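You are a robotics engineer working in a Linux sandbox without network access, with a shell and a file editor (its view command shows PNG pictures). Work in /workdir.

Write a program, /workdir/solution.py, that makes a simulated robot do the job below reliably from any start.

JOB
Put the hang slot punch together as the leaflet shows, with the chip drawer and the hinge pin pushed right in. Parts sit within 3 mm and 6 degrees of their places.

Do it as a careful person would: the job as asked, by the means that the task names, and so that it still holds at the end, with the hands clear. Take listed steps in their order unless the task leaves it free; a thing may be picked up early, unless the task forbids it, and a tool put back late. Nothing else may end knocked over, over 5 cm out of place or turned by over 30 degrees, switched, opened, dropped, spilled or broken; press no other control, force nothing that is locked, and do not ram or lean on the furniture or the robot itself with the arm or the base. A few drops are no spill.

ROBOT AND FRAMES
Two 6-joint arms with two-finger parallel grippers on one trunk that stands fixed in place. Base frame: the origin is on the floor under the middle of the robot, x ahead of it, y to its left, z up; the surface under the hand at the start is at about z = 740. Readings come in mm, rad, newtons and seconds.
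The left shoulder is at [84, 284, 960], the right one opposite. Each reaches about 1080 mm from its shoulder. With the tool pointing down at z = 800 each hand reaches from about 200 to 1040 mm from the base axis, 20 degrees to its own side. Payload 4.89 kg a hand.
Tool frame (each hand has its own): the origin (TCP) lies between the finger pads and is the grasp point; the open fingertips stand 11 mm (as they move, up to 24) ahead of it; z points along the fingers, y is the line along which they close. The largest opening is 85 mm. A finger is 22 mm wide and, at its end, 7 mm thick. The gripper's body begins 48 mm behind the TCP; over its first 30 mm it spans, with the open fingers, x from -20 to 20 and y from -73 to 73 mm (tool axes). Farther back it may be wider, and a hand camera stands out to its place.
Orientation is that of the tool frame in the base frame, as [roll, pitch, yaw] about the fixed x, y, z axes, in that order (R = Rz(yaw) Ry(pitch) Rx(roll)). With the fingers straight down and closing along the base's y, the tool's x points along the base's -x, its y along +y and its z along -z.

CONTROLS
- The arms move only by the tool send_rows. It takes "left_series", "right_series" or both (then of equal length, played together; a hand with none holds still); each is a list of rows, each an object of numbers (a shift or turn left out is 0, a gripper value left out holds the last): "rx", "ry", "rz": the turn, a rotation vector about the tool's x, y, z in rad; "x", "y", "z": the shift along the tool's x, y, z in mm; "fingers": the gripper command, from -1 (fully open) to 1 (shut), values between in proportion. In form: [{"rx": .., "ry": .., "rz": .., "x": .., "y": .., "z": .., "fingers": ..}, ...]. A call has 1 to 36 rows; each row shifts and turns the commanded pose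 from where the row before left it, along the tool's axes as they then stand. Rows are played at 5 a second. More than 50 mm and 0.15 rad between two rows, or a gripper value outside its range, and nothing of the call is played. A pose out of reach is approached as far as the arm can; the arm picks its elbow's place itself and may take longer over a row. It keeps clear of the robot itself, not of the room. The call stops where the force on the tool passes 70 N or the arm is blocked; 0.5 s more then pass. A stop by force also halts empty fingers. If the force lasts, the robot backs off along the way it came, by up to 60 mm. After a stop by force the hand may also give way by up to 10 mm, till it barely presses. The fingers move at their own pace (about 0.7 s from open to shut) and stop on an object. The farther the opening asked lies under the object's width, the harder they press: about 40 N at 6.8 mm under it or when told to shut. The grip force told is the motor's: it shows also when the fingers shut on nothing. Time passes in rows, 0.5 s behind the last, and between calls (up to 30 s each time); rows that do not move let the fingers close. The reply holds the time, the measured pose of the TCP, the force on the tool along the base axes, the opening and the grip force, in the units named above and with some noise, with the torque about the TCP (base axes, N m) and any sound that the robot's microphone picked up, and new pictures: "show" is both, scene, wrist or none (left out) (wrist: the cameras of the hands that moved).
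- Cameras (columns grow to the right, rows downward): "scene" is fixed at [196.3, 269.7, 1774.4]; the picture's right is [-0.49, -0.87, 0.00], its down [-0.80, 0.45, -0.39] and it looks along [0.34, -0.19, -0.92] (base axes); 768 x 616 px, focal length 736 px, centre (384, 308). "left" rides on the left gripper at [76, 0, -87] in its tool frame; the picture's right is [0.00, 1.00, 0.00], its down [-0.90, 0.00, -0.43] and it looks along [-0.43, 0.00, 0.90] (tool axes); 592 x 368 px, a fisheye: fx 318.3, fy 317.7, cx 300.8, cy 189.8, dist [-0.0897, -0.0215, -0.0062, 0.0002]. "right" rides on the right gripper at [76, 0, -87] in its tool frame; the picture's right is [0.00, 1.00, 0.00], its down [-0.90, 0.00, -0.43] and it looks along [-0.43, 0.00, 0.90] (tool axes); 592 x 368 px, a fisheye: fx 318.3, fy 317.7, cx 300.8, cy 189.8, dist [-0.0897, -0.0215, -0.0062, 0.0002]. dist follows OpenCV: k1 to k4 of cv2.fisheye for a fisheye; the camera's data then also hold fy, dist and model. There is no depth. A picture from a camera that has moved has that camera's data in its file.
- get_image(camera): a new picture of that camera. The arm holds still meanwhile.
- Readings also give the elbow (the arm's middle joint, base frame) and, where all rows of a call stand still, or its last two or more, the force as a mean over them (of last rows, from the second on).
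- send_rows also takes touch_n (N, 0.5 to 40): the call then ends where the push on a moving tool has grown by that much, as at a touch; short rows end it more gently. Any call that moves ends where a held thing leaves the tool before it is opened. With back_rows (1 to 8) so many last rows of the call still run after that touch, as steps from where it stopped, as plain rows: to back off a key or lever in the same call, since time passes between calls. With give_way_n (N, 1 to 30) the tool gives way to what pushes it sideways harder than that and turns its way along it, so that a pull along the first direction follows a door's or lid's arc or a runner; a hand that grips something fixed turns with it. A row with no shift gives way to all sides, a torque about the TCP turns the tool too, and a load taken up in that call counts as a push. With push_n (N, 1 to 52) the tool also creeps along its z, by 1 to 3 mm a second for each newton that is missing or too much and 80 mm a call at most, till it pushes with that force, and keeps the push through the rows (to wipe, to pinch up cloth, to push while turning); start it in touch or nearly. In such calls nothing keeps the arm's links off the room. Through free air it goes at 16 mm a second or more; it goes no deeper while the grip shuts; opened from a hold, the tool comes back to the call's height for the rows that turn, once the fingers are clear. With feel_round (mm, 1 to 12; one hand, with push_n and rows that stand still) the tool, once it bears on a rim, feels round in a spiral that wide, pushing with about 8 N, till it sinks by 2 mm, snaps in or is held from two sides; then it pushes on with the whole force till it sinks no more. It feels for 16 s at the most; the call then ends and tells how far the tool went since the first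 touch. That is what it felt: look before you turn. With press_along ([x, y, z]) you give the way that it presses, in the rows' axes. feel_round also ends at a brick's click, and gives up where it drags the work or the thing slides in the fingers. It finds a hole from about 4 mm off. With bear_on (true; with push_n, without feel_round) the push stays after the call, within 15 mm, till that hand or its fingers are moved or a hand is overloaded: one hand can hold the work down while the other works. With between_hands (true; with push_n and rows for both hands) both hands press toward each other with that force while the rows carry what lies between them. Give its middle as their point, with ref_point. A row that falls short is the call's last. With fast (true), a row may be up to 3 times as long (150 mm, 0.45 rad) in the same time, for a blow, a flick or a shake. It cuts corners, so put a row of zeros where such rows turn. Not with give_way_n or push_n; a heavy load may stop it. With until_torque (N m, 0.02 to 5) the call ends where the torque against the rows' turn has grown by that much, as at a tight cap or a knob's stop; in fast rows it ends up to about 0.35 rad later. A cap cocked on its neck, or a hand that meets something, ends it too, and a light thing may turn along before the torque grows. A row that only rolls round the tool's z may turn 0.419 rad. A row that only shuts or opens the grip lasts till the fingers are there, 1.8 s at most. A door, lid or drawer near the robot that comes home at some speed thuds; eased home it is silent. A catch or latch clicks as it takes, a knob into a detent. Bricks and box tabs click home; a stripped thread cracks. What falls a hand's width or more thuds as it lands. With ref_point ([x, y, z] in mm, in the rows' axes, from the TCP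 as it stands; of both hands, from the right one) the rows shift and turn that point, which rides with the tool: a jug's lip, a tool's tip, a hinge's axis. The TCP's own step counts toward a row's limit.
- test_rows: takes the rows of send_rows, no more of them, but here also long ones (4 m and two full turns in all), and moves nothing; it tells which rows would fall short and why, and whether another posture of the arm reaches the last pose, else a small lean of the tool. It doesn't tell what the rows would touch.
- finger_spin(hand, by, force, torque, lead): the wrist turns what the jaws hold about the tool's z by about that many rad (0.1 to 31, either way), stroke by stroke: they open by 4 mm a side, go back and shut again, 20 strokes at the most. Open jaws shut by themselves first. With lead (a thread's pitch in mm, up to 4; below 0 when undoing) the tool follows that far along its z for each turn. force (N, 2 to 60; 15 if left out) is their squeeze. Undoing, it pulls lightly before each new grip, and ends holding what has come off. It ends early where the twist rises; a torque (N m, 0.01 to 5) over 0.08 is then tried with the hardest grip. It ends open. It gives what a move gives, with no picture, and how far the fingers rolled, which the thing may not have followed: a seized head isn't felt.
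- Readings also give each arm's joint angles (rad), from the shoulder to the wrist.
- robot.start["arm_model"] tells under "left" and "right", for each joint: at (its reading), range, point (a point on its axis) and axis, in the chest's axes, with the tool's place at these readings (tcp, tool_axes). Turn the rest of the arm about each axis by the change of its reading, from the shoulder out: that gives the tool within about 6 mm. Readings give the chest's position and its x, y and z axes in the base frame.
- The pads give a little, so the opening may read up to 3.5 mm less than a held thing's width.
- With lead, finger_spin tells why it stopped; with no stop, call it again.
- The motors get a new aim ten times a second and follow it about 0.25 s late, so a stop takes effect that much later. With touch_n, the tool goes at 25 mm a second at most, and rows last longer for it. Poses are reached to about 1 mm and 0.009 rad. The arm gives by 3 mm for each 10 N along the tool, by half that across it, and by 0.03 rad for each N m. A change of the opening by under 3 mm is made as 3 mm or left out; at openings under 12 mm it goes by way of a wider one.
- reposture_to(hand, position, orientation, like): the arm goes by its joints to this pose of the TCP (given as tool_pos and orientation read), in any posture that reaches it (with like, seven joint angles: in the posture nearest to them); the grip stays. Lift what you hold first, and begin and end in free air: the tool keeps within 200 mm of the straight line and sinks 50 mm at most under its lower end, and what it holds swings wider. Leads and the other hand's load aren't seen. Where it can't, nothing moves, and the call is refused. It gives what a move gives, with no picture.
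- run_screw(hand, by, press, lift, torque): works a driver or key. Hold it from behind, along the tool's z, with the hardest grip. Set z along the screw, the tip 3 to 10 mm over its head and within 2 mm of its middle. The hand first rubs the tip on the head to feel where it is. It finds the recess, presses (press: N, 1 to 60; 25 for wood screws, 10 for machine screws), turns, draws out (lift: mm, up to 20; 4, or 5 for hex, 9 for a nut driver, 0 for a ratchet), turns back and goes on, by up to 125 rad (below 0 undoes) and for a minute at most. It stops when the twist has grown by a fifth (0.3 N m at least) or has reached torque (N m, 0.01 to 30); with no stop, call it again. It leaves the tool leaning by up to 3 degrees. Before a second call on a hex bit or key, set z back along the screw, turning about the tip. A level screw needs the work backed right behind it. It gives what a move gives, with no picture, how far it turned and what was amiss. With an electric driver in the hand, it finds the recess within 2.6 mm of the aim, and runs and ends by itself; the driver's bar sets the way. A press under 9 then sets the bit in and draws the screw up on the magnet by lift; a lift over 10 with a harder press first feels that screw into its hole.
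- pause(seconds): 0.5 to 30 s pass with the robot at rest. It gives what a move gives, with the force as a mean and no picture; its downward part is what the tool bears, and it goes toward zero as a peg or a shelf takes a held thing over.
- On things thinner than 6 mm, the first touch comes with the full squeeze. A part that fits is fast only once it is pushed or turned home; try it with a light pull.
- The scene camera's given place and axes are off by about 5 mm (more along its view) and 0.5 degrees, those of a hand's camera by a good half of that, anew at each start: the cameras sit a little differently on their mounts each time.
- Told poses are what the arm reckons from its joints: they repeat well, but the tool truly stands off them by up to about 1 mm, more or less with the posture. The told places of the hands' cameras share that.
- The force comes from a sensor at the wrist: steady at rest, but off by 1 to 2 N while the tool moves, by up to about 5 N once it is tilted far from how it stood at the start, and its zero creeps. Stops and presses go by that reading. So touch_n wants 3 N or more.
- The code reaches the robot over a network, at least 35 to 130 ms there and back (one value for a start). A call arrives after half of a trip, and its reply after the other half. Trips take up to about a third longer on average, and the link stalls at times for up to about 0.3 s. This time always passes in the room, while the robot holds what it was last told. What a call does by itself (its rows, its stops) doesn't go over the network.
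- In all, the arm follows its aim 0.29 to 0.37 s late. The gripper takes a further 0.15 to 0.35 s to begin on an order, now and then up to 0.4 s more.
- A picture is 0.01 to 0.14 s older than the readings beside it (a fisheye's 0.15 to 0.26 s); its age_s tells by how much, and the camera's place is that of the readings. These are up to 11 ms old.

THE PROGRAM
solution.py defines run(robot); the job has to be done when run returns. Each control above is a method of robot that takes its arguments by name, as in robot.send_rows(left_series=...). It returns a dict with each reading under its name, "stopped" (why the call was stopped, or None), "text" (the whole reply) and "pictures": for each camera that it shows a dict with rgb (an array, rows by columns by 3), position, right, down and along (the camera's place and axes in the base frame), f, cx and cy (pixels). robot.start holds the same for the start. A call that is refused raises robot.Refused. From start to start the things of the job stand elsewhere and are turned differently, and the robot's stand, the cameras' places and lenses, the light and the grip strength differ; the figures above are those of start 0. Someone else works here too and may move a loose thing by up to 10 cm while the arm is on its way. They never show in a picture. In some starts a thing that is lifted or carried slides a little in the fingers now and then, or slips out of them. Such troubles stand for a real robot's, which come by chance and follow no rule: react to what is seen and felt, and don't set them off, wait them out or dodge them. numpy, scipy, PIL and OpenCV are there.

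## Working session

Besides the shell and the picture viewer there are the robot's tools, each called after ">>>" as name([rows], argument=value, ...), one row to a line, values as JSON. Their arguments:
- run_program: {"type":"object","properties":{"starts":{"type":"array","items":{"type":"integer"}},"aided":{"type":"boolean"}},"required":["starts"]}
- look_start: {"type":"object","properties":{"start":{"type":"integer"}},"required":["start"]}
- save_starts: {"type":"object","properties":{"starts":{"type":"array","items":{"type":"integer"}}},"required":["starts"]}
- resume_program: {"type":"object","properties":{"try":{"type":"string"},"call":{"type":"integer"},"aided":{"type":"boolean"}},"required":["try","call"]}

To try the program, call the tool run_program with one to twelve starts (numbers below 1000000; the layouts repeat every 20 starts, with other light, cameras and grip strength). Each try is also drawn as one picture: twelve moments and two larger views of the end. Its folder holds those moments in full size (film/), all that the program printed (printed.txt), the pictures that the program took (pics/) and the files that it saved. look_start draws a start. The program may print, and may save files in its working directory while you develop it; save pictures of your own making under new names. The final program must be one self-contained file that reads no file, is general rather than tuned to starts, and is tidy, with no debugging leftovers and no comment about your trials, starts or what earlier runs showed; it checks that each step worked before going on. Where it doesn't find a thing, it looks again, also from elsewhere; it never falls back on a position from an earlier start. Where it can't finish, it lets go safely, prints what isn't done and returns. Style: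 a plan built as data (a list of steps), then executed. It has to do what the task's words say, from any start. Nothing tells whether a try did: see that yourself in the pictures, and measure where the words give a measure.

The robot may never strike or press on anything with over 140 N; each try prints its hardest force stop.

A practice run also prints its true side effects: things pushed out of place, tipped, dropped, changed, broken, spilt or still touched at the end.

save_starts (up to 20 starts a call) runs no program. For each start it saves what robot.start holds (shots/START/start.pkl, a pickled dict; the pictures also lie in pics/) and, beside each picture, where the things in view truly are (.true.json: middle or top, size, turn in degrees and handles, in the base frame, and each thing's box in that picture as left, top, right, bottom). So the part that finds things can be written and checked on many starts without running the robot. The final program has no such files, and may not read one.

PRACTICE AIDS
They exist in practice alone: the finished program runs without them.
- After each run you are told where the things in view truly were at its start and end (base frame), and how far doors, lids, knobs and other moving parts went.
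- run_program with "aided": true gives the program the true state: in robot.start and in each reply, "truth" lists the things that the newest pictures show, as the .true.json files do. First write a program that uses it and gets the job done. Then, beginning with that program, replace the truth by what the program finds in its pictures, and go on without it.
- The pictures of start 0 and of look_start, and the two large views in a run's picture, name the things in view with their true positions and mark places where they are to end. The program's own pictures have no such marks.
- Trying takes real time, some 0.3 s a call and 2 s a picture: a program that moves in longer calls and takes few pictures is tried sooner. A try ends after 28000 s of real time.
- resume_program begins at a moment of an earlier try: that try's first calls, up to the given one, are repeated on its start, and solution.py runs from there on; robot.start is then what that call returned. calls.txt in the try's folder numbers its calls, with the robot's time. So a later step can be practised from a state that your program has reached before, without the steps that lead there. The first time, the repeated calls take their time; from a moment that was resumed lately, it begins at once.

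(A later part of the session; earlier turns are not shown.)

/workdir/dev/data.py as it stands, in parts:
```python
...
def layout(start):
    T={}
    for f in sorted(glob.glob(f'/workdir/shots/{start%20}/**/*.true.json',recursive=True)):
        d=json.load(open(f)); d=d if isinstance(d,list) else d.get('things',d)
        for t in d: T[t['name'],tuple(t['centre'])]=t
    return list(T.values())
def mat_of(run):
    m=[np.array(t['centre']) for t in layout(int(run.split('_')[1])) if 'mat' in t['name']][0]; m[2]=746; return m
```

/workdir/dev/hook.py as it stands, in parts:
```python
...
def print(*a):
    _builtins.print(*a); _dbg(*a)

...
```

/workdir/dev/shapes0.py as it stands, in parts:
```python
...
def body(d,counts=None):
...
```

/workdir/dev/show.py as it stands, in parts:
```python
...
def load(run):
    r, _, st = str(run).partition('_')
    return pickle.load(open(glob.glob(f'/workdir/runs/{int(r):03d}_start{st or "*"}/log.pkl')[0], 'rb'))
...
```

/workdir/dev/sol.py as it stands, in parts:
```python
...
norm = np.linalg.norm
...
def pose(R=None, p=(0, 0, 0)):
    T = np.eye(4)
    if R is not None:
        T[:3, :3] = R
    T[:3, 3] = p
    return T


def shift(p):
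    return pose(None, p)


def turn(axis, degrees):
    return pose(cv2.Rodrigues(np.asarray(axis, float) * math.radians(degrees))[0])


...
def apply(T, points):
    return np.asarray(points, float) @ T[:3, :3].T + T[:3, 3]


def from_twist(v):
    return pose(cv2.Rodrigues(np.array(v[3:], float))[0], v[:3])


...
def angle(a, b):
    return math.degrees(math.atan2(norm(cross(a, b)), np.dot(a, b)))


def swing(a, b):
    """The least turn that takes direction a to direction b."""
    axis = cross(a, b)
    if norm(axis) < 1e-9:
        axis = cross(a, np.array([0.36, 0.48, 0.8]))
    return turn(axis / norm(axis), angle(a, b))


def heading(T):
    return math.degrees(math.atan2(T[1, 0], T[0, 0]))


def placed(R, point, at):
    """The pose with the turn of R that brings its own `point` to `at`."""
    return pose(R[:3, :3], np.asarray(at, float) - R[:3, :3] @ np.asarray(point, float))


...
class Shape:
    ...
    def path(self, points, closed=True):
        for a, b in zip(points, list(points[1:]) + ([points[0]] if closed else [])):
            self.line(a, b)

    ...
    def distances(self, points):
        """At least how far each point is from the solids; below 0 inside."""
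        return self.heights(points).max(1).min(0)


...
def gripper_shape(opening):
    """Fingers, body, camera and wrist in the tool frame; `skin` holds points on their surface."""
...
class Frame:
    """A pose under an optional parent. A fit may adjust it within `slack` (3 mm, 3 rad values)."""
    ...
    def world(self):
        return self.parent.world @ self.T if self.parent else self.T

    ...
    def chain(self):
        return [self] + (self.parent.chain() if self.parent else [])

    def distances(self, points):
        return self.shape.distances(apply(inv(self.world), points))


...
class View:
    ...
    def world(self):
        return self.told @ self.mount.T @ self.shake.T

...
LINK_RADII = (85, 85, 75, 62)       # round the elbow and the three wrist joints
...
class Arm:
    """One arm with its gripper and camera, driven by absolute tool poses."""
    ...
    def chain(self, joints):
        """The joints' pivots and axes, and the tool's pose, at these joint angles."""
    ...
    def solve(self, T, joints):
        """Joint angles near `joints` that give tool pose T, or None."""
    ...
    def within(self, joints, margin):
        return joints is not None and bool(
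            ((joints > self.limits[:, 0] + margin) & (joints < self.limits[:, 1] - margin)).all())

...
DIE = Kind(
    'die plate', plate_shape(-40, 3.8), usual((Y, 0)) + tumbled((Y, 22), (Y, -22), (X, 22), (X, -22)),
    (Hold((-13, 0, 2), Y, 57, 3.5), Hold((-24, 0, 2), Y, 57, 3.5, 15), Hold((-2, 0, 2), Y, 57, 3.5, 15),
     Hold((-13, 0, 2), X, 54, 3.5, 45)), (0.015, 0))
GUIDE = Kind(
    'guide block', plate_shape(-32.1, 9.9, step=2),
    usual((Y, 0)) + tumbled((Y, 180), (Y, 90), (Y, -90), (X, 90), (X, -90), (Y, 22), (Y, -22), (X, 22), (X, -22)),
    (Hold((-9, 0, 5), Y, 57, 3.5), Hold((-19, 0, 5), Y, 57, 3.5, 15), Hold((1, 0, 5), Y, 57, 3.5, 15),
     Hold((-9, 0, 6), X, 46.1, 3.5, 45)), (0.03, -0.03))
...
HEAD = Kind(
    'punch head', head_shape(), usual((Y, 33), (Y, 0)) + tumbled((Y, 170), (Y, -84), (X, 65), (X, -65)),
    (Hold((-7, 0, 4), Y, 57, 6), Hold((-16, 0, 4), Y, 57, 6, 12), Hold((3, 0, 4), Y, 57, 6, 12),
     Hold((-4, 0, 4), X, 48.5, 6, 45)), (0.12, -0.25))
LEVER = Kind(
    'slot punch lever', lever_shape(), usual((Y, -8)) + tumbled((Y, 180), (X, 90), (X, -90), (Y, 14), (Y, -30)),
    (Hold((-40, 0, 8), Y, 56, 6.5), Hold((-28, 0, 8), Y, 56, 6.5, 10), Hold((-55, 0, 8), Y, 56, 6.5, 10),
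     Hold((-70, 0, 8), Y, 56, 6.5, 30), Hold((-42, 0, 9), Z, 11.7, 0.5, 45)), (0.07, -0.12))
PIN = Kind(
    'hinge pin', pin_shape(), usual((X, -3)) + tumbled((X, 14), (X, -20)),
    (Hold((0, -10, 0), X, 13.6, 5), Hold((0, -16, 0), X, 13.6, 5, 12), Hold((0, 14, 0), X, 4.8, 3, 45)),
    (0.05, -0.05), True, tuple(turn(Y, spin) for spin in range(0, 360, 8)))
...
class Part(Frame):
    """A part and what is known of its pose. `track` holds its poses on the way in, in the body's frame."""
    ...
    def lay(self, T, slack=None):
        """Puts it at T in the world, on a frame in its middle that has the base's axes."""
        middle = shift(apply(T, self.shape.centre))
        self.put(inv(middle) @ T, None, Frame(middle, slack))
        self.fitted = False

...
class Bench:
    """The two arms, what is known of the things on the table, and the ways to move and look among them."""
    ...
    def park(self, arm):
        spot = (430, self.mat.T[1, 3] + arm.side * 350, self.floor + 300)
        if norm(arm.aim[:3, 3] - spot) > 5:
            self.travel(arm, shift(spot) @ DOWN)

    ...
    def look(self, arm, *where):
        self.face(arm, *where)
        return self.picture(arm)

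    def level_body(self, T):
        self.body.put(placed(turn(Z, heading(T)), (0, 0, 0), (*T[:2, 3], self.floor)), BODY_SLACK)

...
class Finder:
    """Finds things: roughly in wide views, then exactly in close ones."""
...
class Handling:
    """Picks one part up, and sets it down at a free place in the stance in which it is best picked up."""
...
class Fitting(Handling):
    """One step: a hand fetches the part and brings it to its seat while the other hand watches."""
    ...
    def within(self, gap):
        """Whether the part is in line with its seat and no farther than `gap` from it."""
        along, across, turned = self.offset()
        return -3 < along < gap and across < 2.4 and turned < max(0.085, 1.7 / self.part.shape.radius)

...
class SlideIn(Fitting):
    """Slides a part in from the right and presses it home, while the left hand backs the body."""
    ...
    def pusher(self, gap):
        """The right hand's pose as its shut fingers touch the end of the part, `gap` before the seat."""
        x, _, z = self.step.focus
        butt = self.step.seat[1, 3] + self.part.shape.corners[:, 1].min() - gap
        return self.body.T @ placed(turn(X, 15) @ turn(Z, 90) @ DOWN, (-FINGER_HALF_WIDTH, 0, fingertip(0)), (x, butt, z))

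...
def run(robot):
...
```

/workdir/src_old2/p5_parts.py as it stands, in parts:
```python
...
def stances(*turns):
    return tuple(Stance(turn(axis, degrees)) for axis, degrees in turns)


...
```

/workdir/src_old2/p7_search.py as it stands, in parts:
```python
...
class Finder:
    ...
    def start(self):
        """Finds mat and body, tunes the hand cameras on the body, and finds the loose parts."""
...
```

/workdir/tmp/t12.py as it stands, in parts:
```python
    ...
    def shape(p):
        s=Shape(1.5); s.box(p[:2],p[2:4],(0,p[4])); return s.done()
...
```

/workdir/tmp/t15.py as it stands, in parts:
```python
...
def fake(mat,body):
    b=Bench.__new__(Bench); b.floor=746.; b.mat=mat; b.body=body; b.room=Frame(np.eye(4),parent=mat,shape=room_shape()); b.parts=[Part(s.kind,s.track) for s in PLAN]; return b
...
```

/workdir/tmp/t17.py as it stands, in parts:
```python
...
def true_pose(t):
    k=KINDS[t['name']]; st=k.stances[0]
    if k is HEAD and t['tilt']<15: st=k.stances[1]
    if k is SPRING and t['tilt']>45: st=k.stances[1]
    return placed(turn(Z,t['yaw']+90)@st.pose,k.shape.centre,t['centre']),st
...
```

```bash
cd /workdir && cat src/p9_plan.py dev/hook.py dev/build.py dev/show.py dev/data.py dev/calls.py
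```

```text
# ---------------------------------------------------------------------------------- the plan

@dataclass(frozen=True, eq=False)
class Step:
    """One picture of the leaflet. Poses and points are in the body's frame."""
    kind: Kind
    skill: type
    seat: np.ndarray
    start: float                # the part is lined up this far before its seat
    enough: float               # it is safely in once it is this near its seat
    focus: tuple                # where it goes in
    nudges: tuple               # where it is tried, one place after the other
    touch: float = 7.0          # the force (N) that tells that it has caught on its way in
    lead: tuple = (0, 0, 0)     # the point of the part that goes in first, in the part's frame

    @property
    def track(self):
        return [shift(-gap * self.skill.way) @ self.seat for gap in np.arange(0, self.start, 4)]


def nudges(*shifts):
    """Twice where it is measured to be, then to either side by each of the shifts."""
    return (0 * X, 0 * X, *(sign * way for way in shifts for sign in (1, -1)))


PLAN = [
    Step(DRAWER, SlideIn, shift((-20.1, 30, 2.3)), 80, 58, (-20.1, -48, 10), nudges(1.2 * X, Z), 10),
    Step(DIE, LowerIn, shift((POST_X, 0, 20)), 41, 4.5, (-5, 0, 45), nudges(X, Y)),
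    Step(GUIDE, LowerIn, shift((POST_X, 0, 24)), 37, 3, (-5, 0, 45), nudges(X, Y)),
    Step(SPRING, LowerIn, shift((POST_X, -POST_Y, 34)), 27, 13, (POST_X, -POST_Y, 50), nudges(1.8 * X)[1:], 4.5),
    Step(SPRING, LowerIn, shift((POST_X, POST_Y, 34)), 27, 13, (POST_X, POST_Y, 50), nudges(1.8 * X)[1:], 4.5),
    Step(HEAD, LowerIn, shift((POST_X, 0, 50)), 12, 2.2, (-5, 0, 50), nudges(X, Y)),
    Step(LEVER, LowerIn, shift((45, 0, 60)), 24, 1.8, (15, 0, 60), nudges(0.8 * Y, X)),
    Step(PIN, SlideIn, shift((45, -BODY_SIDE, 60)), 88, 50, (45, -48, 60), nudges(1.2 * X, 1.2 * Z), 10, (0, 76, 0)),
]
ATTEMPTS = 7


def persist(name, action, recover=lambda: None, attempts=3):
    """Tries an action till it works; False if it never does."""
    for _ in range(attempts):
        print('==', name)  # debug
        try:
            action()
            return True
        except Trouble as trouble:
            print(f'{name}: {trouble}')
            recover()
    return False


def prepare(bench, finder):
    """Finds mat and body, tunes the hand cameras on the body, and looks the loose parts over."""
    finder.place_mat(bench.robot.start['pictures']['scene'])
    finder.find_body()
    for arm in bench.arms:
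        bench.park(bench.other(arm))
        bench.calibrate(arm)
    finder.survey(SWEEPS[0])


def run(robot):
    bench = Bench(robot, [Part(step.kind, step.track) for step in PLAN])
    finder = Finder(bench)
    fittings = [step.skill(bench, finder, step, part) for step, part in zip(PLAN, bench.parts)]
    to_do = list(fittings)
    if persist('looking round', lambda: prepare(bench, finder)):
        while to_do and persist(to_do[0].part.name, to_do[0].attempt, to_do[0].recover, ATTEMPTS):
            to_do.pop(0)
    if not to_do:
        drawer = fittings[0]
        if not (persist('last look', drawer.inspect, attempts=1) or persist(drawer.part.name, drawer.attempt, drawer.recover)):
            to_do = [drawer]
    for arm in bench.arms:
        persist(f'clearing the {arm.name} hand', lambda: bench.park(arm))
    if to_do:
        print('Not done:', ', '.join(fitting.part.name for fitting in to_do))
    else:
        print('The punch is put together.')


# ---- development logging (left out of the final build)
import pickle as _pickle, traceback as _traceback, time as _time
np.set_printoptions(suppress=True, linewidth=200)
_LOG = dict(views=[], fits=[], calls=[])
_fit, _run, _view_init = fit, run, View.__init__
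_NCALL = [0]
import builtins as _builtins
_DBG = open('debug.txt', 'w')
def _dbg(*a):
    _builtins.print(f'[{_NCALL[0]}]', *a, file=_DBG, flush=True)
def print(*a):
    _builtins.print(*a); _dbg(*a)

def _init(self, picture, mount, grippers=()):
    _view_init(self, picture, mount, grippers)
    self.index = len(_LOG['views'])
    _LOG['views'].append(dict(picture={k: (v if k != 'rgb' else cv2.imencode('.png', v)[1]) for k, v in picture.items()},
                              mount=mount.T, grippers=[(g.T, g.opening) for g in grippers], truth=_LOG.get('truth'), call=_NCALL[0]))
View.__init__ = _init
_gr = Arm.gripper.fget
def _gripper(self):
    g = _gr(self); g.opening = round(self.opening); return g
Arm.gripper = property(_gripper)

_best_fit = best_fit
_DEPTH = [0]
def best_fit(thing, frame, starts, views, reaches, blockers=()):
    before = [thing.world]
    _DEPTH[0] += 1
    out = _best_fit(thing, frame, starts, views, reaches, blockers)
    _DEPTH[0] -= 1
    _note([thing], before, views, blockers)
    return out

def fit(things, views, reaches=ROUGH, blockers=()):
    before = [t.world for t in things]
    out = _fit(things, views, reaches, blockers)
    if not _DEPTH[0]:
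        _note(things, before, views, blockers)
    return out

def _note(things, before, views, blockers):
    _LOG['fits'].append(dict(things=[(getattr(t, 'name', 'mat'), t.world, b, t.score) for t, b in zip(things, before)],
                             views=[(v.index, v.world) for v in views],
                             blockers=[(getattr(t, 'name', 'mat'), t.world) for t in blockers if t not in things]))

class _Proxy:
    def __init__(self, robot):
        self._r = robot; self.start = robot.start; self.Refused = robot.Refused
    def __getattr__(self, name):
        f = getattr(self._r, name)
        def call(**kw):
            _NCALL[0] += 1
            r = f(**kw)
            if r.get('truth'): _LOG['truth'] = r['truth']
            _LOG.setdefault('cpu', []).append(_time.process_time())
            _LOG['calls'].append((name, {k: v for k, v in kw.items()}, {k: v for k, v in r.items() if k != 'pictures'}))
            for line in r['text'].split('\n'):
                if any(w in line for w in ('sound', 'heard', 'click', 'thud', 'left the')):
                    _dbg('   !!', line[:200])
            return r
        return call

def run(robot):
    t0 = _time.process_time()
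    try:
        _run(_Proxy(robot))
    except Exception:
        print(_traceback.format_exc()[-1500:])
    finally:
        print('cpu', round(_time.process_time() - t0), 'pictures', len(_LOG['views']))
        _pickle.dump(_LOG, open('log.pkl', 'wb'))
import sys, glob, re
src = ''.join(open(f).read() for f in sorted(glob.glob('/workdir/src/p*.py')))
open('/workdir/dev/sol.py', 'w').write(src)
if '--final' in sys.argv:
    out = ''.join(l for l in src.splitlines(True) if not l.rstrip().endswith('# debug'))
else:
    src = ''.join(l.replace('print(', '_dbg(') if l.rstrip().endswith('# debug') else l for l in src.splitlines(True))
    out = src + '\n\n' + ''.join(open(a).read() for a in sys.argv[1:] if a.endswith('.py')) + open('/workdir/dev/hook.py').read()
open('/workdir/solution.py', 'w').write(out)
compile(out, 'solution.py', 'exec')
"""show.py RUN 'fit indices or name' [cols] : overlays of logged fits"""
import sys, pickle, glob; sys.path.insert(0, '/workdir/dev')
from sol import *
from mont import mont, lab
np.set_printoptions(suppress=True, linewidth=200)
KINDS = {k.name: k for k in (BODY, DRAWER, DIE, GUIDE, SPRING, HEAD, LEVER, PIN)}
SH = {n: k.shape for n, k in KINDS.items()}; SH['mat'] = mat_shape()
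def load(run):
    r, _, st = str(run).partition('_')
    return pickle.load(open(glob.glob(f'/workdir/runs/{int(r):03d}_start{st or "*"}/log.pkl')[0], 'rb'))
def getview(L, i, world=None):
    d = L['views'][i]; p = dict(d['picture']); p['rgb'] = cv2.imdecode(p['rgb'], 1)
    v = View(p, Frame(d['mount']), [Frame(T, shape=gripper_shape(o)) for T, o in d['grippers']])
    if world is not None: v.mount.T = inv(v.told) @ world
    return v
def overlay(v, things, blockers=(), size=(560, 420), whole=False, label='', first_only=False, gam=0.65):
    P = []
    for t in things:
        pts, tan = v.visible(t.shape, t.world, [o for o in (*things, *blockers, *v.grippers) if o is not t])
        if len(pts):
            n, off, w = v.edges(pts, tan, 2); P.append(np.c_[v.project(pts), off, w])
    box = (P[0] if first_only else np.vstack(P))[:, :2] if P else None
    if whole or not P: lo, hi = np.zeros(2, int), v.size
    else: lo, hi = np.maximum(box.min(0) - 20, 0).astype(int), np.minimum(box.max(0) + 20, v.size).astype(int)
    im = v.rgb[lo[1]:hi[1], lo[0]:hi[0]]; sc = min(size[0] / im.shape[1], size[1] / im.shape[0])
    im = (255 * (cv2.resize(im, None, fx=sc, fy=sc, interpolation=cv2.INTER_CUBIC) / 255.) ** gam).astype(np.uint8)
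    for x, y, off, w in (np.vstack(P) if P else []):
        c = (0, 0, 255) if w == 0 else ((0, 255, 0) if abs(off) < 0.7 else (255, 0, 0))
        cv2.circle(im, tuple(int(round(a * 8)) for a in (np.array([x, y]) - lo + 0.5) * sc - 0.5), 6, c, -1, cv2.LINE_AA, 3)
    return lab(im, label)
def fit_images(L, k, **kw):
    f = L['fits'][k]
    things = [Frame(T, shape=SH[n]) for n, T, _, _ in f['things']]; bl = [Frame(T, shape=SH[n]) for n, T in f['blockers']]
    return [overlay(getview(L, i, W), things, bl, label=f"f{k} v{i} " + ' '.join(f"{t[0].split()[-1]} {t[3]:.2f}" for t in f['things']), **kw) for i, W in f['views']]
if __name__ == '__main__':
    L = load(sys.argv[1])
    if len(sys.argv) == 2:
        last = None
        for k, f in enumerate(L['fits']):
            key = ([i for i, _ in f['views']], [t[0].split()[-1] for t in f['things']])
            if key != last: print(f"\nf{k}", *key, 'call', L['views'][key[0][0]]['call'], end=' ')
            print('/'.join(f'{t[3]:.2f}' for t in f['things']), end=' '); last = key
        print()
    else:
        ims = []
        for a in sys.argv[2].split(','):
            ims += [overlay(getview(L, int(a[1:])), [], label=a, size=(592, 420))] if a[0] == 'v' else fit_images(L, int(a), whole='w' in sys.argv[4:], first_only='f' in sys.argv[4:])
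        mont(ims, int(sys.argv[3]) if len(sys.argv) > 3 else 3, '/workdir/tmp/m.png')
import time, sys; sys.path.insert(0,'/workdir/dev')
from show import *
from bench import calib
import os
def survey_data(run):
    """scene view, 6 survey views, truth, mat frame, body part"""
    L=load(run); r=int(run.split('_')[0])
    if r==8:
        idx=(5,6,7,18,19,20); cal=((1,2,3,4),(14,15,16,17))
    else:
        idx=(5,6,7,12,13,14); cal=((1,2,3,4),(8,9,10,11))
    truth={}
    for i in (0,)+idx[:3 if r==8 else 6]:
        for t in L['views'][i]['truth']: truth[t['name'],tuple(t['centre'])]=t
    T=[t for t in truth.values()]
    m=mat_of(run); T=layout(int(run.split('_')[1]))
    fn=f'/workdir/tmp/mounts_{run}.pkl'
    if not os.path.exists(fn):
        pickle.dump([calib(L,c,shift(m+(42,0,0)))[0].T for c in cal],open(fn,'wb'))
    ms=pickle.load(open(fn,'rb'))
    views=[getview(L,i) for i in idx]
    for k,v in enumerate(views): v.mount.T=ms[k//3]
    body=Part(BODY); body.put(shift(m+(42,0,0)))
    return getview(L,0),views,T,Frame(shift(m),shape=mat_shape()),body
RUNS=['8_0','8_6','8_10','8_11','9_0','9_1','9_2','9_11']
import json
def layout(start):
    T={}
    for f in sorted(glob.glob(f'/workdir/shots/{start%20}/**/*.true.json',recursive=True)):
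        d=json.load(open(f)); d=d if isinstance(d,list) else d.get('things',d)
        for t in d: T[t['name'],tuple(t['centre'])]=t
    return list(T.values())
def mat_of(run):
    m=[np.array(t['centre']) for t in layout(int(run.split('_')[1])) if 'mat' in t['name']][0]; m[2]=746; return m
import sys, pickle, glob, numpy as np
np.set_printoptions(suppress=True, linewidth=200)
r, _, st = sys.argv[1].partition('_')
L=pickle.load(open(glob.glob(f'/workdir/runs/{int(r):03d}_start{st or "*"}/log.pkl')[0],'rb'))
a,b=int(sys.argv[2]),int(sys.argv[3])
for i,(n,kw,r) in enumerate(L['calls'],1):
    if a<=i<=b:
        if n=='get_image': print(i,'img',kw.get('camera')); continue
        arms=[k[:-7] for k in kw if k.endswith('_series')] or [kw.get('hand','left')]
        for arm in arms:
            rows=kw.get(arm+'_series',[])
            print(i,arm[0],len(rows),{k:v for k,v in kw.items() if not k.endswith('_series')},'t',r['t'],r[arm+'_tool_pos'],r[arm+'_orientation'],'F',r[arm+'_wrist_force'],'w',r[arm+'_grip_width'],r[arm+'_grip_force'],'| oF',r[('left' if arm=='right' else 'right')+'_wrist_force'],(r['stopped'] or '')[:110])
```

```bash
cd /workdir && cat tmp/t17.py; cat tmp/t16.py; cat tmp/t15.py; python3 - <<'E'
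import pickle
s=pickle.load(open('shots/3/start.pkl','rb'))
print({k:(v if k not in('pictures','arm_model','text') else '...') for k,v in s.items()})
print(s['arm_model']['left'])
E
python3 dev/build.py; cat > dev/names.py <<'E'
"""poor man's pyflakes: global names used but never defined, attributes never assigned, unused definitions"""
import ast, builtins, sys, re
src=open(sys.argv[1] if len(sys.argv)>1 else '/workdir/dev/sol.py').read(); tree=ast.parse(src)
stored={n.id for n in ast.walk(tree) if isinstance(n,ast.Name) and isinstance(n.ctx,ast.Store)}|{a.arg for n in ast.walk(tree) if isinstance(n,ast.arguments) for a in n.args+n.kwonlyargs+([n.vararg] if n.vararg else [])+([n.kwarg] if n.kwarg else [])}
defs={n.name for n in ast.walk(tree) if isinstance(n,(ast.FunctionDef,ast.ClassDef))}
imps={(a.asname or a.name) for n in ast.walk(tree) if isinstance(n,(ast.Import,ast.ImportFrom)) for a in n.names}|{n.name for n in ast.walk(tree) if isinstance(n,ast.ExceptHandler)}
loaded={n.id for n in ast.walk(tree) if isinstance(n,ast.Name) and isinstance(n.ctx,ast.Load)}
print('undefined',loaded-stored-defs-imps-set(dir(builtins)))
al={n.attr for n in ast.walk(tree) if isinstance(n,ast.Attribute) and isinstance(n.ctx,ast.Load)}
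as_={n.attr for n in ast.walk(tree) if isinstance(n,ast.Attribute) and isinstance(n.ctx,ast.Store)}
import numpy as np, cv2, math, itertools
from scipy.spatial.transform import Rotation
known=set(dir(np))|set(dir(np.ndarray))|set(dir(cv2))|set(dir(math))|set(dir(itertools))|set(dir(Rotation))|set(dir(list))|set(dir(dict))|set(dir(set))|set(dir(str))|set(dir(np.linalg))
print('attrs never set',al-as_-defs-stored-known)
print('unused',(defs|imps|{n for n in stored if n.isupper()})-loaded-al-{'__init__','run',None}, 'attrs unread', as_-al)
print('long lines',[i for i,l in enumerate(src.splitlines(),1) if len(l)>120 and not l.endswith('# debug')])
E
python3 dev/names.py
```

```text
from sys import path; path.insert(0,'/workdir/dev')
from data import *
from t15 import fake
def true_pose(t):
    k=KINDS[t['name']]; st=k.stances[0]
    if k is HEAD and t['tilt']<15: st=k.stances[1]
    if k is SPRING and t['tilt']>45: st=k.stances[1]
    return placed(turn(Z,t['yaw']+90)@st.pose,k.shape.centre,t['centre']),st
def sil(view,thing):
    m=np.zeros(view.rgb.shape[:2],np.uint8)
    for s in thing.shape.solids:
        cv2.fillConvexPoly(m,cv2.convexHull(np.int32(np.round(view.project(apply(thing.world,s))))),1)
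    return m
if __name__=='__main__':
  res={}
  for run in RUNS:
    scene,views,T,mat,body=survey_data(run)
    grid=lattice(mat.T[:3,3],MAT_HALF-10,10)
    for t in T:
        if t['name'] not in KINDS or t['name']==BODY.name: continue
        p=Part(KINDS[t['name']]); P,st=true_pose(t); spot=np.array(t['centre'],float)
        near = sorted(views, key=lambda view: angle(spot - view.world[:3, 3], view.world[:3, 2]))
        near = [view for view in near if view.shows(spot)][:2] or near[:1]
        for v in near: v.shake.T=v.shake.prior
        p.put(P,np.minimum(st.slack,(3,3,3,.1,.1,.1))); fit([p],near,FINE,[mat,body])
        out=[]
        for v in near:
            px=v.project(grid); ok=v.inside(px)&(v.sample(v.covered([body]),px)==0)
            ref=np.median(np.log(v.sample(v.soft,px)[ok]+8),0)
            m=(sil(v,p)>0)&(v.covered(())==0)
            c=np.median(np.log(v.soft[m]+8),0)-ref
            out.append(f"[{c.mean():.2f} {c[0]-c[1]:.2f} {c[2]-c[1]:.2f}]")
        res.setdefault(t['name'],[]).append(f"{run} {p.scores.round(2)} d={norm(p.centre-spot):.1f} "+' '.join(out))
  for k,v in res.items(): print(k); print('\n'.join('   '+x for x in v))
from sys import path; path.insert(0,'/workdir/dev')
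from data import *
for s in range(20):
    T=layout(s); m=[np.array(t['centre']) for t in T if 'mat' in t['name']][0]
    out=[]
    for n in ('drawer','die','guide','spring','head','lever','pin'):
        for t in T:
            if n in t['name']:
                c=np.array(t['centre'])-m*(1,1,0)
                out.append(f"{n[:3]}({c[0]:.0f},{c[1]:.0f},{c[2]-746:.0f} y{t.get('yaw',0):.0f} t{t.get('tilt',0):.0f})")
    print(s,m[:2],' '.join(out))
from sys import path; path.insert(0,'/workdir/dev')
from data import *
import time
def fake(mat,body):
    b=Bench.__new__(Bench); b.floor=746.; b.mat=mat; b.body=body; b.room=Frame(np.eye(4),parent=mat,shape=room_shape()); b.parts=[Part(s.kind,s.track) for s in PLAN]; return b
if __name__=='__main__':
  for run in sys.argv[1:] or RUNS:
    scene,views,T,mat,body=survey_data(run); b=fake(mat,body); f=Finder(b); t0=time.time()
    mat.T=shift((13,-18,0))@mat.T; f.fit_mat(views); print(run,mat.T[:3,3]-mat_of(run))
    f.assign(b.parts,views)
    print('RESULT',run,round(time.time()-t0),[(p.name.split()[-1],None if p.T is None else float(round(min(norm(p.centre-t['centre']) for t in T if t['name']==p.name),1))) for p in b.parts])
{'stopped': None, 'text': '...', 't': 0.0, 'left_tool_pos': [616.3, 254.7, 999.1], 'left_orientation': [-3.14, 0.0, -3.14], 'left_wrist_force': [0.0, 0.0, 0.0], 'left_moment': [0.0, 0.0, 0.0], 'left_grip_width': 85.1, 'left_grip_force': 0.0, 'left_joint angles': [0.056, 0.227, 0.0, 1.689, 1.916, 1.569, 0.056], 'left_elbow': [155.0, 408.1, 1374.1], 'right_tool_pos': [591.1, -329.2, 1091.7], 'right_orientation': [-3.141, 0.0, -3.141], 'right_wrist_force': [0.0, 0.0, 0.0], 'right_moment': [0.0, 0.0, 0.0], 'right_grip_width': 85.1, 'right_grip_force': 0.0, 'right_joint angles': [-0.082, 0.077, 0.0, 1.621, 1.698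, 1.571, -0.082], 'right_elbow': [94.0, -415.9, 1384.0], 'chest position': [0.0, 0.0, 960.1], 'chest axes': [[1.0, 0.0004, 0.0], [-0.0004, 1.0, 0.0], [0.0, 0.0, 1.0]], 'pictures': '...', 'arm_model': '...'}
{'at': [0.0555, 0.22742, 0.0, 1.68896, 1.91707, 1.5694, 0.0562], 'range': [[-2.96706, 2.96706], [-1.65806, 1.95477], [0.0, 0.0], [0.03491, 2.86234], [-1.15192, 4.76475], [-2.96706, 2.96706], [-3.05433, 3.05433]], 'point': [[60.0, 420.0, 0.0], [52.4, 282.2, 0.0], [52.4, 282.2, 0.0], [155.3, 407.7, 414.1], [523.6, 387.3, 281.2], [516.5, 260.5, 281.2], [616.4, 254.8, 181.3]], 'axis': [[0.0, 0.0, -1.0], [0.0554, 0.9985, 0.0], [0.0, 0.0, 0.0], [0.0554, 0.9985, 0.0], [-0.0554, -0.9985, 0.0], [0.9985, -0.0554, 0.0005], [-0.0005, 0.0014, 1.0]], 'slides': [False, False, False, False, False, False, False], 'tcp': [616.5, 254.6, 39.2], 'tool_axes': [[-1.0, -0.0008, -0.0005], [-0.0008, 1.0, -0.0014], [0.0005, -0.0014, -1.0]]}
undefined set()
attrs never set {'sliding_window_view', 'stride_tricks', 'get_image', 'send_rows', 'Refused', 'normal', 'default_rng', 'uniform', 'equations'}
unused set() attrs unread set()
long lines [896, 1111, 1179, 1272, 1310, 1366, 1546, 1558, 1686, 1715, 1813]
```

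```bash
cd /workdir && cat > dev/fake.py <<'E'
"""kinematic dry run: beliefs are the truth. usage: fake.py SEED(0 = as laid out) starts..."""
import sys, time, pickle, builtins; sys.path[:0] = ['/workdir/dev', '/workdir/tmp']
import sol
from data import *
from t17 import true_pose
VERBOSE = '-v' in sys.argv
if not VERBOSE:
    sol.print = lambda *a: builtins.print('   ', *a) if (isinstance(a[0], str) and (':' in a[0] or a[0].startswith(('set down', 'Not')))) or (a[0] == '   grasp cost' and a[1] > 60) else 0
S = {}
class Fake:
    class Refused(Exception): pass
    def __init__(self, n):
        self.start = pickle.load(open(f'/workdir/shots/{n}/start.pkl', 'rb')); self.r = dict(self.start); self.t = 0; self.n = 0; self.pics = 0
        self.arms = {s: Arm(self, self.r, s) for s in ('left', 'right')}; self.worst = {}
    def get_image(self, camera):
        self.pics += 1
        return dict(pictures={camera: self.start['pictures'][camera]})
    def send_rows(self, touch_n=None, **kw):
        (key, rows), = kw.items(); s = key[:-7]; a = self.arms[s]; T = a.tool; self.n += 1
        q = np.array(self.r[s + '_joint angles']); b = S['bench']; w = self.r[s + '_grip_width']
        for row in rows:
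            v = [row.get(k, 0) for k in ('x', 'y', 'z', 'rx', 'ry', 'rz')]
            assert norm(v[:3]) <= 50 and norm(v[3:]) <= 0.15, v
            T = T @ from_twist(v); self.t += max(0.2, norm(v[:3]) / 25 if touch_n else 0)
            j = a.solve(T, q[a.moving])
            assert j is not None and a.within(j, 0), ('reach', s, T, j)
            q[a.moving] = j
            if 'fingers' in row:
                w = 42.5 * (1 - row['fingers']); h = S.get('h')
                if w < 1 and h is not None and h.grasp is not None: w = h.grasp.hold.width - 1
            if b.body.T is not None:
                held = [p for p in b.parts if p.T is not None and p.parent is not None and p.parent.parent is b.arms[s == 'right'].hand]
                skin = apply(T, gripper_shape(round(w)).skin)
                things = {getattr(t, 'name', 'mat'): t for t in b.known() if t not in held}; things['room'] = b.room; things['other hand'] = b.arms[s != 'right'].gripper
                for name, t in things.items():
                    d = t.distances(skin).min()
                    for p in held:
                        if norm(v[:3]) > 6: d = min(d, t.distances(apply(T @ p.parent.T @ p.T, p.shape.corners)).min() + 1)
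                    if d < (12 if norm(v[:3]) > 13 and abs(v[2]) < 0.9 * norm(v[:3]) else -0.3) and not (touch_n == 30):
                        k = (S['step'], s, name); self.worst[k] = min(self.worst.get(k, (99,)), (round(float(d), 1), self.n))
                piv = a.chain(j)[0]; d = (b.room.distances(piv[2:]) - LINK_RADII).min()
                if d < -8: k = (S['step'], s, 'links-room'); self.worst[k] = min(self.worst.get(k, (99,)), (round(float(d), 1), self.n))
                o = self.arms['left' if s == 'right' else 'right']; op = o.chain(np.array(self.r[o.name + '_joint angles'])[o.moving])[0]
                seg = lambda P, t: np.vstack([np.linspace(u, v, 6) for u, v in zip(P[2:], list(P[3:]) + [t[:3, 3] - 120 * t[:3, 2]])])
                d = norm(seg(piv, T)[:, None] - seg(op, o.tool)[None], axis=2).min()
                if d < 125: k = (S['step'], s, 'links-links'); self.worst[k] = min(self.worst.get(k, (999,)), (round(float(d), 1), self.n))
            if touch_n == 30 and S['h'].pusher(0)[1, 3] < T[1, 3]: break
        self.t += 0.6
        self.r.update({s + '_tool_pos': T[:3, 3].tolist(), s + '_orientation': Rotation.from_matrix(T[:3, :3]).as_euler('xyz').tolist(),
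                       s + '_joint angles': q.tolist(), s + '_grip_width': w, 'stopped': None})
        return dict(self.r)
def ok(things, views, *a, **k):
    for t in things: t.score, t.scores = 0.8, np.full(len(views), 0.8)
    return 0.8
sol.fit = ok; sol.refit = lambda t, f, s, views, *a, **k: ok([t], views)
class V:
    def __init__(s, *a): s.shake = Frame(np.eye(4)); s.world = np.eye(4)
sol.View = V
_bi = Bench.__init__
def bi(self, *a): _bi(self, *a); S['bench'] = self
Bench.__init__ = bi
Finder.place_mat = lambda s, p: setattr(s.bench.mat, 'T', shift(S['mat']))
def find_body(s):
    b = s.bench
    for a in b.arms: b.park(a)
    b.level_body(shift(S['mat'] + (42, 0, 0))); b.look(b.left, b.body.T[:3, 3], 0, 10, 290); b.body_known = True
Finder.find_body = find_body
Finder.fit_mat = lambda s, v: 0
def assign(s, parts, views):
    for p in parts:
        if p not in S['true']:
            t = next(t for t in S['T'] if t['name'] == p.name); S['T'].remove(t); S['true'][p] = true_pose(t)[0]
        p.lay(S['true'][p])
Finder.assign = assign
def rest(b, p, T):
    """drop the part straight down onto whatever is there"""
    pts = np.vstack([p.shape.points, p.shape.corners])
    T = shift((b.floor + 100 - T[2, 3]) * Z) @ T
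    for _ in range(300):
        d = min(t.distances(apply(T, pts)).min() for t in (b.room, *b.known(but=p)))
        if d < 0.1: break
        T = shift(-max(d, 0.1) * Z) @ T
    return T
def best_pose(s, part, views, spot, spread, hints=()):
    b = s.bench
    if part.T is not None: S['true'][part] = part.world
    if S['rng'] is not None and part not in S['moved']:
        S['moved'].add(part); r = S['rng']
        for _ in range(200):
            st = part.kind.stances[r.integers(len(part.kind.stances))] if S['tumble'] else None
            T0 = S['true'][part]; a = r.uniform(0, 6.28); c = apply(T0, part.shape.centre)
            R = turn(Z, r.uniform(-180, 180)) @ st.pose if st else turn(Z, r.uniform(-20, 20)) @ T0
            if st is None and part.kind in (HEAD, DIE, GUIDE, LEVER, PIN): R = turn(Z, heading(R)) @ part.kind.stances[0].pose
            T = rest(b, part, placed(R, part.shape.centre, c + 65 * np.array([np.cos(a), np.sin(a), 0])))
            if b.room.distances(apply(T, part.shape.corners)).min() < 0.5: break
        S['true'][part] = T
        if VERBOSE: builtins.print('MOVED', part.name, apply(T, part.shape.centre).round(), T[2, :3].round(2))
    part.lay(S['true'][part]); part.scores = np.ones(2)
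    return 0.8
Finder.best_pose = best_pose; Finder.check_neighbours = lambda *a: 0
def spots(s, part): yield apply(S['true'][part], part.shape.centre) if part.T is None else part.centre
Finder.spots = spots; Finder.taken = lambda *a: False
_lose = Part.lose
def lose(s, near):
    st = min(s.kind.stances, key=lambda st: angle(st.pose[2, :3], s.world[2, :3]) + 1e-3 * st.unusual); T = s.world
    S['true'][s] = rest(S['bench'], s, placed(swing(T[:3, :3] @ st.pose[2, :3], Z) @ T, s.shape.centre, s.centre)); _lose(s, near)
Part.lose = lose
_take = Handling.take
def take(s, *a): S['h'] = s; _take(s, *a)
Handling.take = take
_att = Fitting.attempt
def att(s): S['step'] = s.part.name.split()[-1]; S['h'] = s; _att(s)
Fitting.attempt = att
_ph = SlideIn.press_home
def ph(s): S['h'] = s; _ph(s)
SlideIn.press_home = ph
_cg = Handling.choose_grasp
def cg(s, *a):
    t0 = time.process_time(); g = _cg(s, *a); S['cg'] = max(S['cg'], time.process_time() - t0)
    if g is None: builtins.print('    no grasp', s.part.name, a[0].name, a[1].__name__, (s.part.centre - S['mat']).round(), s.part.world[2, :3].round(2), round(heading(s.part.world)))
    return g
Handling.choose_grasp = cg
if __name__ == '__main__':
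    args = [int(a) for a in sys.argv[1:] if a[0] != '-']
    for n in args[1:] or range(20):
        S.update(T=layout(n), mat=mat_of(f'0_{n}'), true={}, moved=set(), step='prepare', h=None, cg=0, tumble='-t' in sys.argv,
                 rng=np.random.default_rng(args[0] * 100 + n) if args[0] else None)
        r = Fake(n); t0 = time.process_time(); builtins.print('START', n, flush=True)
        sol.run(r)
        builtins.print(f'  calls {r.n} pics {r.pics} time {r.t:.0f} cpu {time.process_time() - t0:.0f} grasp {S["cg"]:.1f}', *(f'\n      {k} {v}' for k, v in r.worst.items()), flush=True)
E
export OMP_NUM_THREADS=1 OPENBLAS_NUM_THREADS=1; timeout 300 python3 dev/fake.py 0 0 -v 2>&1 | tail -120
```

```text
START 0
== looking round
mount left [0. 0. 0. 0. 0. 0.] body [574.  84. 746.   0.   0.   0.] [0.8 0.8 0.8 0.8]
mount right [0. 0. 0. 0. 0. 0.] body [574.  84. 746.   0.   0.   0.] [0.8 0.8 0.8 0.8]
== chip drawer
   lane slot punch lever 11.0
found chip drawer [ 408. -100.  754.] [0. 0. 1.] 179 [1. 1.] 0.8
   grasp cost 6.1
pick right [408.7 -60.6 771.9] [0. 0. 0.] 89 (0, -81, 9) 35.8 moved [0. 0. 0.] [0.8 0.8 0.8]
grip 20.8 0.0 [0. 0. 0.] [ 0.  0.  0. -0.  0.  0.]
  measure [0.8 0.8] slip [0. 0. 0. 0. 0. 0.] body [0.8 0.8] [574.  84. 746.   0.   0.   0.]
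  off [-0.  4. -4. -0.  0. -0.] left [ 0.  0.  0.  0. -0.  0.]
  measure [0.8 0.8] slip [0. 0. 0. 0. 0. 0.] body [0.8 0.8] [574.  84. 746.   0.   0.   0.]
  off [-0. -0. -0. -0.  0. -0.] left [ 0.  0.  0.  0. -0.  0.]
  gap 71.0 force [0. 0. 0.] [0. 0. 0.] free
  gap 63.0 force [0. 0. 0.] [0. 0. 0.] free
  gap 7.0 force [0. 0. 0.] [0. 0. 0.] free
  push 0.7 [0. 0. 0.] [0. 0. 0.] [553.9        141.96368331 779.31515053] None
  inspect chip drawer [0.8  0.72 0.72 0.72 0.72 0.72] [0. 0. 0. 0. 0. 0.] [0.8 0.8] [574.  84. 746.   0.   0.   0.]
== die plate
found die plate [444. 254. 756.] [0. 0. 1.] 0 [1. 1.] 0.8
   grasp cost 0.0
pick left [444. 254. 772.] [0. 0. 0.] 0 (-13, 0, 2) 71 moved [0. 0. 0.] [0.8 0.8 0.8]
grip 56 0.1 [0. 0. 0.] [ 0.  0.  0. -0. -0.  0.]
  measure [0.8 0.8] slip [0. 0. 0. 0. 0. 0.] body [0.8 0.8] [574.  84. 746.   0.   0.   0.]
  off [ 0. -0. -8.  0.  0. -0.] left [ 0.  0.  0. -0. -0.  0.]
  gap 33.0 force [0. 0. 0.] [0. 0. 0.] free
  gap -2.0 force [0. 0. 0.] [0. 0. 0.] free
  inspect die plate [0.8  0.72 0.72 0.72 0.72 0.72] [0. 0. 0. 0. 0. 0.] [0.8 0.8] [574.  84. 746.   0.   0.   0.]
== guide block
found guide block [558. 254. 757.] [0. 0. 1.] 0 [1. 1.] 0.8
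   grasp cost 0.0
pick left [558.  254.  772.9] [0. 0. 0.] 0 (-9, 0, 5) 71 moved [0. 0. 0.] [0.8 0.8 0.8]
grip 56 0.1 [0. 0. 0.] [-0.  0. -0. -0. -0.  0.]
  measure [0.8 0.8] slip [0. 0. 0. 0. 0. 0.] body [0.8 0.8] [574.  84. 746.   0.   0.   0.]
  off [ 0.  0. -8.  0.  0. -0.] left [-0. -0. -0. -0. -0.  0.]
  gap 29.0 force [0. 0. 0.] [0. 0. 0.] free
  gap -2.0 force [0. 0. 0.] [0. 0. 0.] free
  inspect guide block [0.8  0.72 0.72 0.72 0.72 0.72] [0. 0. 0. 0. 0. 0.] [0.8 0.8] [574.  84. 746.   0.   0.   0.]
== return spring
found return spring [511. 394. 754.] [0. 0. 1.] 171 [1. 1.] 0.8
   grasp cost 0.0
pick left [511.  394.  774.9] [0. 0. 0.] 6 (0, 0, 9) 25.6 moved [0. 0. 0.] [0.8 0.8 0.8]
grip 10.6 0.1 [0. 0. 0.] [-0.  0. -0. -0. -0.  0.]
  measure [0.8 0.8 0.8] slip [0. 0. 0. 0. 0. 0.] body [0.8 0.8] [574.  84. 746.   0.   0.   0.]
  off [ 0.  0. -8.  0.  0. -0.] left [ 0. -0. -0. -0. -0.  0.]
  gap 19.0 force [0. 0. 0.] [0. 0. 0.] free
  gap -2.0 force [0. 0. 0.] [0. 0. 0.] free
  inspect return spring [0.8  0.72 0.72 0.72 0.72 0.72] [0. 0. 0. 0. 0. 0.] [0.8 0.8] [574.  84. 746.   0.   0.   0.]
== return spring
found return spring [643. 236. 754.] [0. 0. 1.] 42 [1. 1.] 0.8
   grasp cost 0.0
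pick left [643.  236.  774.9] [0. 0. 0.] -3 (0, 0, 9) 25.6 moved [0. 0. 0.] [0.8 0.8 0.8]
grip 10.6 0.1 [0. 0. 0.] [ 0.  0. -0. -0. -0.  0.]
  measure [0.8 0.8 0.8] slip [0. 0. 0. 0. 0. 0.] body [0.8 0.8] [574.  84. 746.   0.   0.   0.]
  off [ 0.  0. -8.  0. -0. -0.] left [ 0. -0. -0. -0.  0.  0.]
  gap 19.0 force [0. 0. 0.] [0. 0. 0.] free
  gap -2.0 force [0. 0. 0.] [0. 0. 0.] free
  inspect return spring [0.8  0.72 0.72 0.72 0.72 0.72] [0. 0. 0. 0. 0. 0.] [0.8 0.8] [574.  84. 746.   0.   0.   0.]
== punch head
found punch head [551. 519. 748.] [-0.545  0.     0.839] 103 [1. 1.] 0.8
   grasp cost 23.8
pick left [550.2 522.5 771.4] [-0.05 -0.01  0.  ] 103 (-7, 0, 4) 71 moved [ 0. -0. -0.] [0.8 0.8 0.8]
grip 56 0.1 [0. 0. 0.] [ 0. -0. -0.  0. -0.  0.]
  measure [0.8 0.8] slip [0. 0. 0. 0. 0. 0.] body [0.8 0.8] [574.  84. 746.   0.   0.   0.]
  off [ 0. -0. -8.  0. -0. -0.] left [-0.  0. -0. -0.  0.  0.]
  gap 4.0 force [0. 0. 0.] [0. 0. 0.] free
  gap -2.0 force [0. 0. 0.] [0. 0. 0.] free
  inspect punch head [0.8  0.72 0.72] [0. 0. 0. 0. 0. 0.] [0.8 0.8] [574.  84. 746.   0.   0.   0.]
== slot punch lever
found slot punch lever [652. -14. 753.] [0.139 0.    0.99 ] -161 [1. 1.] 0.8
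   grasp cost 70.9
pick right [677.1  -5.3 767.9] [-0.05  0.13  0.  ] 19 (-70, 0, 8) 70 moved [0. 0. 0.] [0.8 0.8 0.8]
grip 55 0.0 [0. 0. 0.] [ 0. -0.  0.  0.  0. -0.]
  measure [0.8 0.8] slip [0. 0. 0. 0. 0. 0.] body [0.8 0.8] [574.  84. 746.   0.   0.   0.]
  off [ 0. -0. -8. -0.  0.  0.] left [-0.  0.  0.  0. -0. -0.]
  gap 16.0 force [0. 0. 0.] [0. 0. 0.] free
  gap -2.0 force [0. 0. 0.] [0. 0. 0.] free
  inspect slot punch lever [0.8  0.72 0.72 0.72 0.72 0.72] [0. 0. 0. 0. 0. 0.] [0.8 0.8] [574.  84. 746.   0.   0.   0.]
== hinge pin
found hinge pin [ 408. -216.  751.] [ 0.    -0.052  0.999] 10 [1. 1.] 0.8
   grasp cost 6.1
pick right [ 415.3 -257.3  772.3] [0.05 0.01 0.  ] -80 (0, -10, 0) 27.6 moved [ 0.  0. -0.] [0.8 0.8 0.8]
grip 12.6 0.0 [0. 0. 0.] [-0.  0. -0.  0. -0. -0.]
  measure [0.8 0.8] slip [0. 0. 0. 0. 0. 0.] body [0.8 0.8] [574.  84. 746.   0.   0.   0.]
  off [ 0.  4. -4. -0. -0.  0.] left [-0.  0. -0.  0.  0. -0.]
  measure [0.8 0.8] slip [0. 0. 0. 0. 0. 0.] body [0.8 0.8] [574.  84. 746.   0.   0.   0.]
  off [ 0. -0.  0. -0. -0.  0.] left [-0.  0. -0.  0.  0. -0.]
  gap 79.0 force [0. 0. 0.] [0. 0. 0.] free
  gap 71.0 force [0. 0. 0.] [0. 0. 0.] free
  gap 7.0 force [0. 0. 0.] [0. 0. 0.] free
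  push 0.7 [0. 0. 0.] [0. 0. 0.] [619.         141.96368331 824.31515053] None
  inspect hinge pin [0.8  0.72 0.72 0.72 0.72 0.72] [0. 0. 0. 0. 0. 0.] [0.8 0.8] [574.  84. 746.   0.   0.   0.]
== last look
  inspect chip drawer [0.8  0.72 0.72 0.72 0.72 0.72] [0. 0. 0. 0. 0. 0.] [0.8 0.8] [574.  84. 746.   0.   0.   0.]
== clearing the left hand
== clearing the right hand
The punch is put together.
  calls 181 pics 77 time 499 cpu 10 grasp 1.1 
      ('drawer', 'right', 'chip drawer') (-3.0, 44) 
      ('plate', 'left', 'die plate') (-0.5, 56) 
      ('plate', 'left', 'slot punch body') (-3.3, 62) 
      ('block', 'left', 'guide block') (-0.5, 72) 
      ('block', 'left', 'die plate') (-0.5, 78) 
      ('head', 'left', 'punch head') (-0.6, 122) 
      ('pin', 'right', 'hinge pin') (-3.0, 173)
```

```bash
cd /workdir && export OMP_NUM_THREADS=1 OPENBLAS_NUM_THREADS=1; sed -i "s/if d < (12 if norm(v\[:3\]) > 13 and abs(v\[2\]) < 0.9 \* norm(v\[:3\]) else -0.3) and not (touch_n == 30):/if d < (12 if norm(v[:3]) > 13 and abs(v[2]) < 0.9 * norm(v[:3]) else -1.2) and not (touch_n in (30, 7)) and not (w < 1 and t is S['h'].part):/" dev/fake.py; (timeout 500 python3 dev/fake.py 0 0 1 2 3 4 5 6 7 8 9 > tmp/f1.txt 2>&1 &  timeout 500 python3 dev/fake.py 0 10 11 12 13 14 15 16 17 18 19 > tmp/f2.txt 2>&1; wait); cat tmp/f1.txt tmp/f2.txt
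```

```text
START 0
       grasp cost 70.9
  calls 181 pics 77 time 499 cpu 10 grasp 1.1
START 1
  calls 180 pics 77 time 506 cpu 9 grasp 0.1 
      ('drawer', 'right', 'other hand') (-30.8, 40) 
      ('drawer', 'right', 'links-links') (111.8, 40)
START 2
  calls 181 pics 77 time 492 cpu 9 grasp 0.1
START 3
  calls 180 pics 77 time 485 cpu 9 grasp 0.3
START 4
  calls 181 pics 77 time 492 cpu 10 grasp 1.0
START 5
    set down slot punch lever [ 662. -206.  746.] 1.0
  calls 194 pics 80 time 527 cpu 9 grasp 0.2
START 6
  calls 180 pics 77 time 495 cpu 9 grasp 0.4
START 7
  calls 180 pics 77 time 499 cpu 8 grasp 0.1
START 8
  calls 181 pics 77 time 498 cpu 9 grasp 0.4
START 9
  calls 178 pics 77 time 486 cpu 9 grasp 0.3
START 10
  calls 180 pics 77 time 488 cpu 9 grasp 0.5
START 11
       grasp cost 99.0
  calls 179 pics 77 time 493 cpu 10 grasp 1.1 
      ('spring', 'left', 'guide block') (-3.5, 112)
START 12
  calls 178 pics 77 time 479 cpu 10 grasp 1.1
START 13
  calls 180 pics 77 time 497 cpu 9 grasp 0.1
START 14
    set down return spring [392. 234. 746.] 0.0
  calls 192 pics 80 time 517 cpu 9 grasp 0.1
START 15
  calls 181 pics 77 time 503 cpu 9 grasp 0.1 
      ('drawer', 'right', 'other hand') (-16.4, 39)
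START 16
    set down slot punch lever [ 612. -326.  746.] 1.0
  calls 191 pics 80 time 513 cpu 9 grasp 0.1
START 17
  calls 181 pics 77 time 487 cpu 10 grasp 1.7
START 18
  calls 180 pics 77 time 486 cpu 8 grasp 0.1
START 19
  calls 179 pics 77 time 489 cpu 9 grasp 0.1
```

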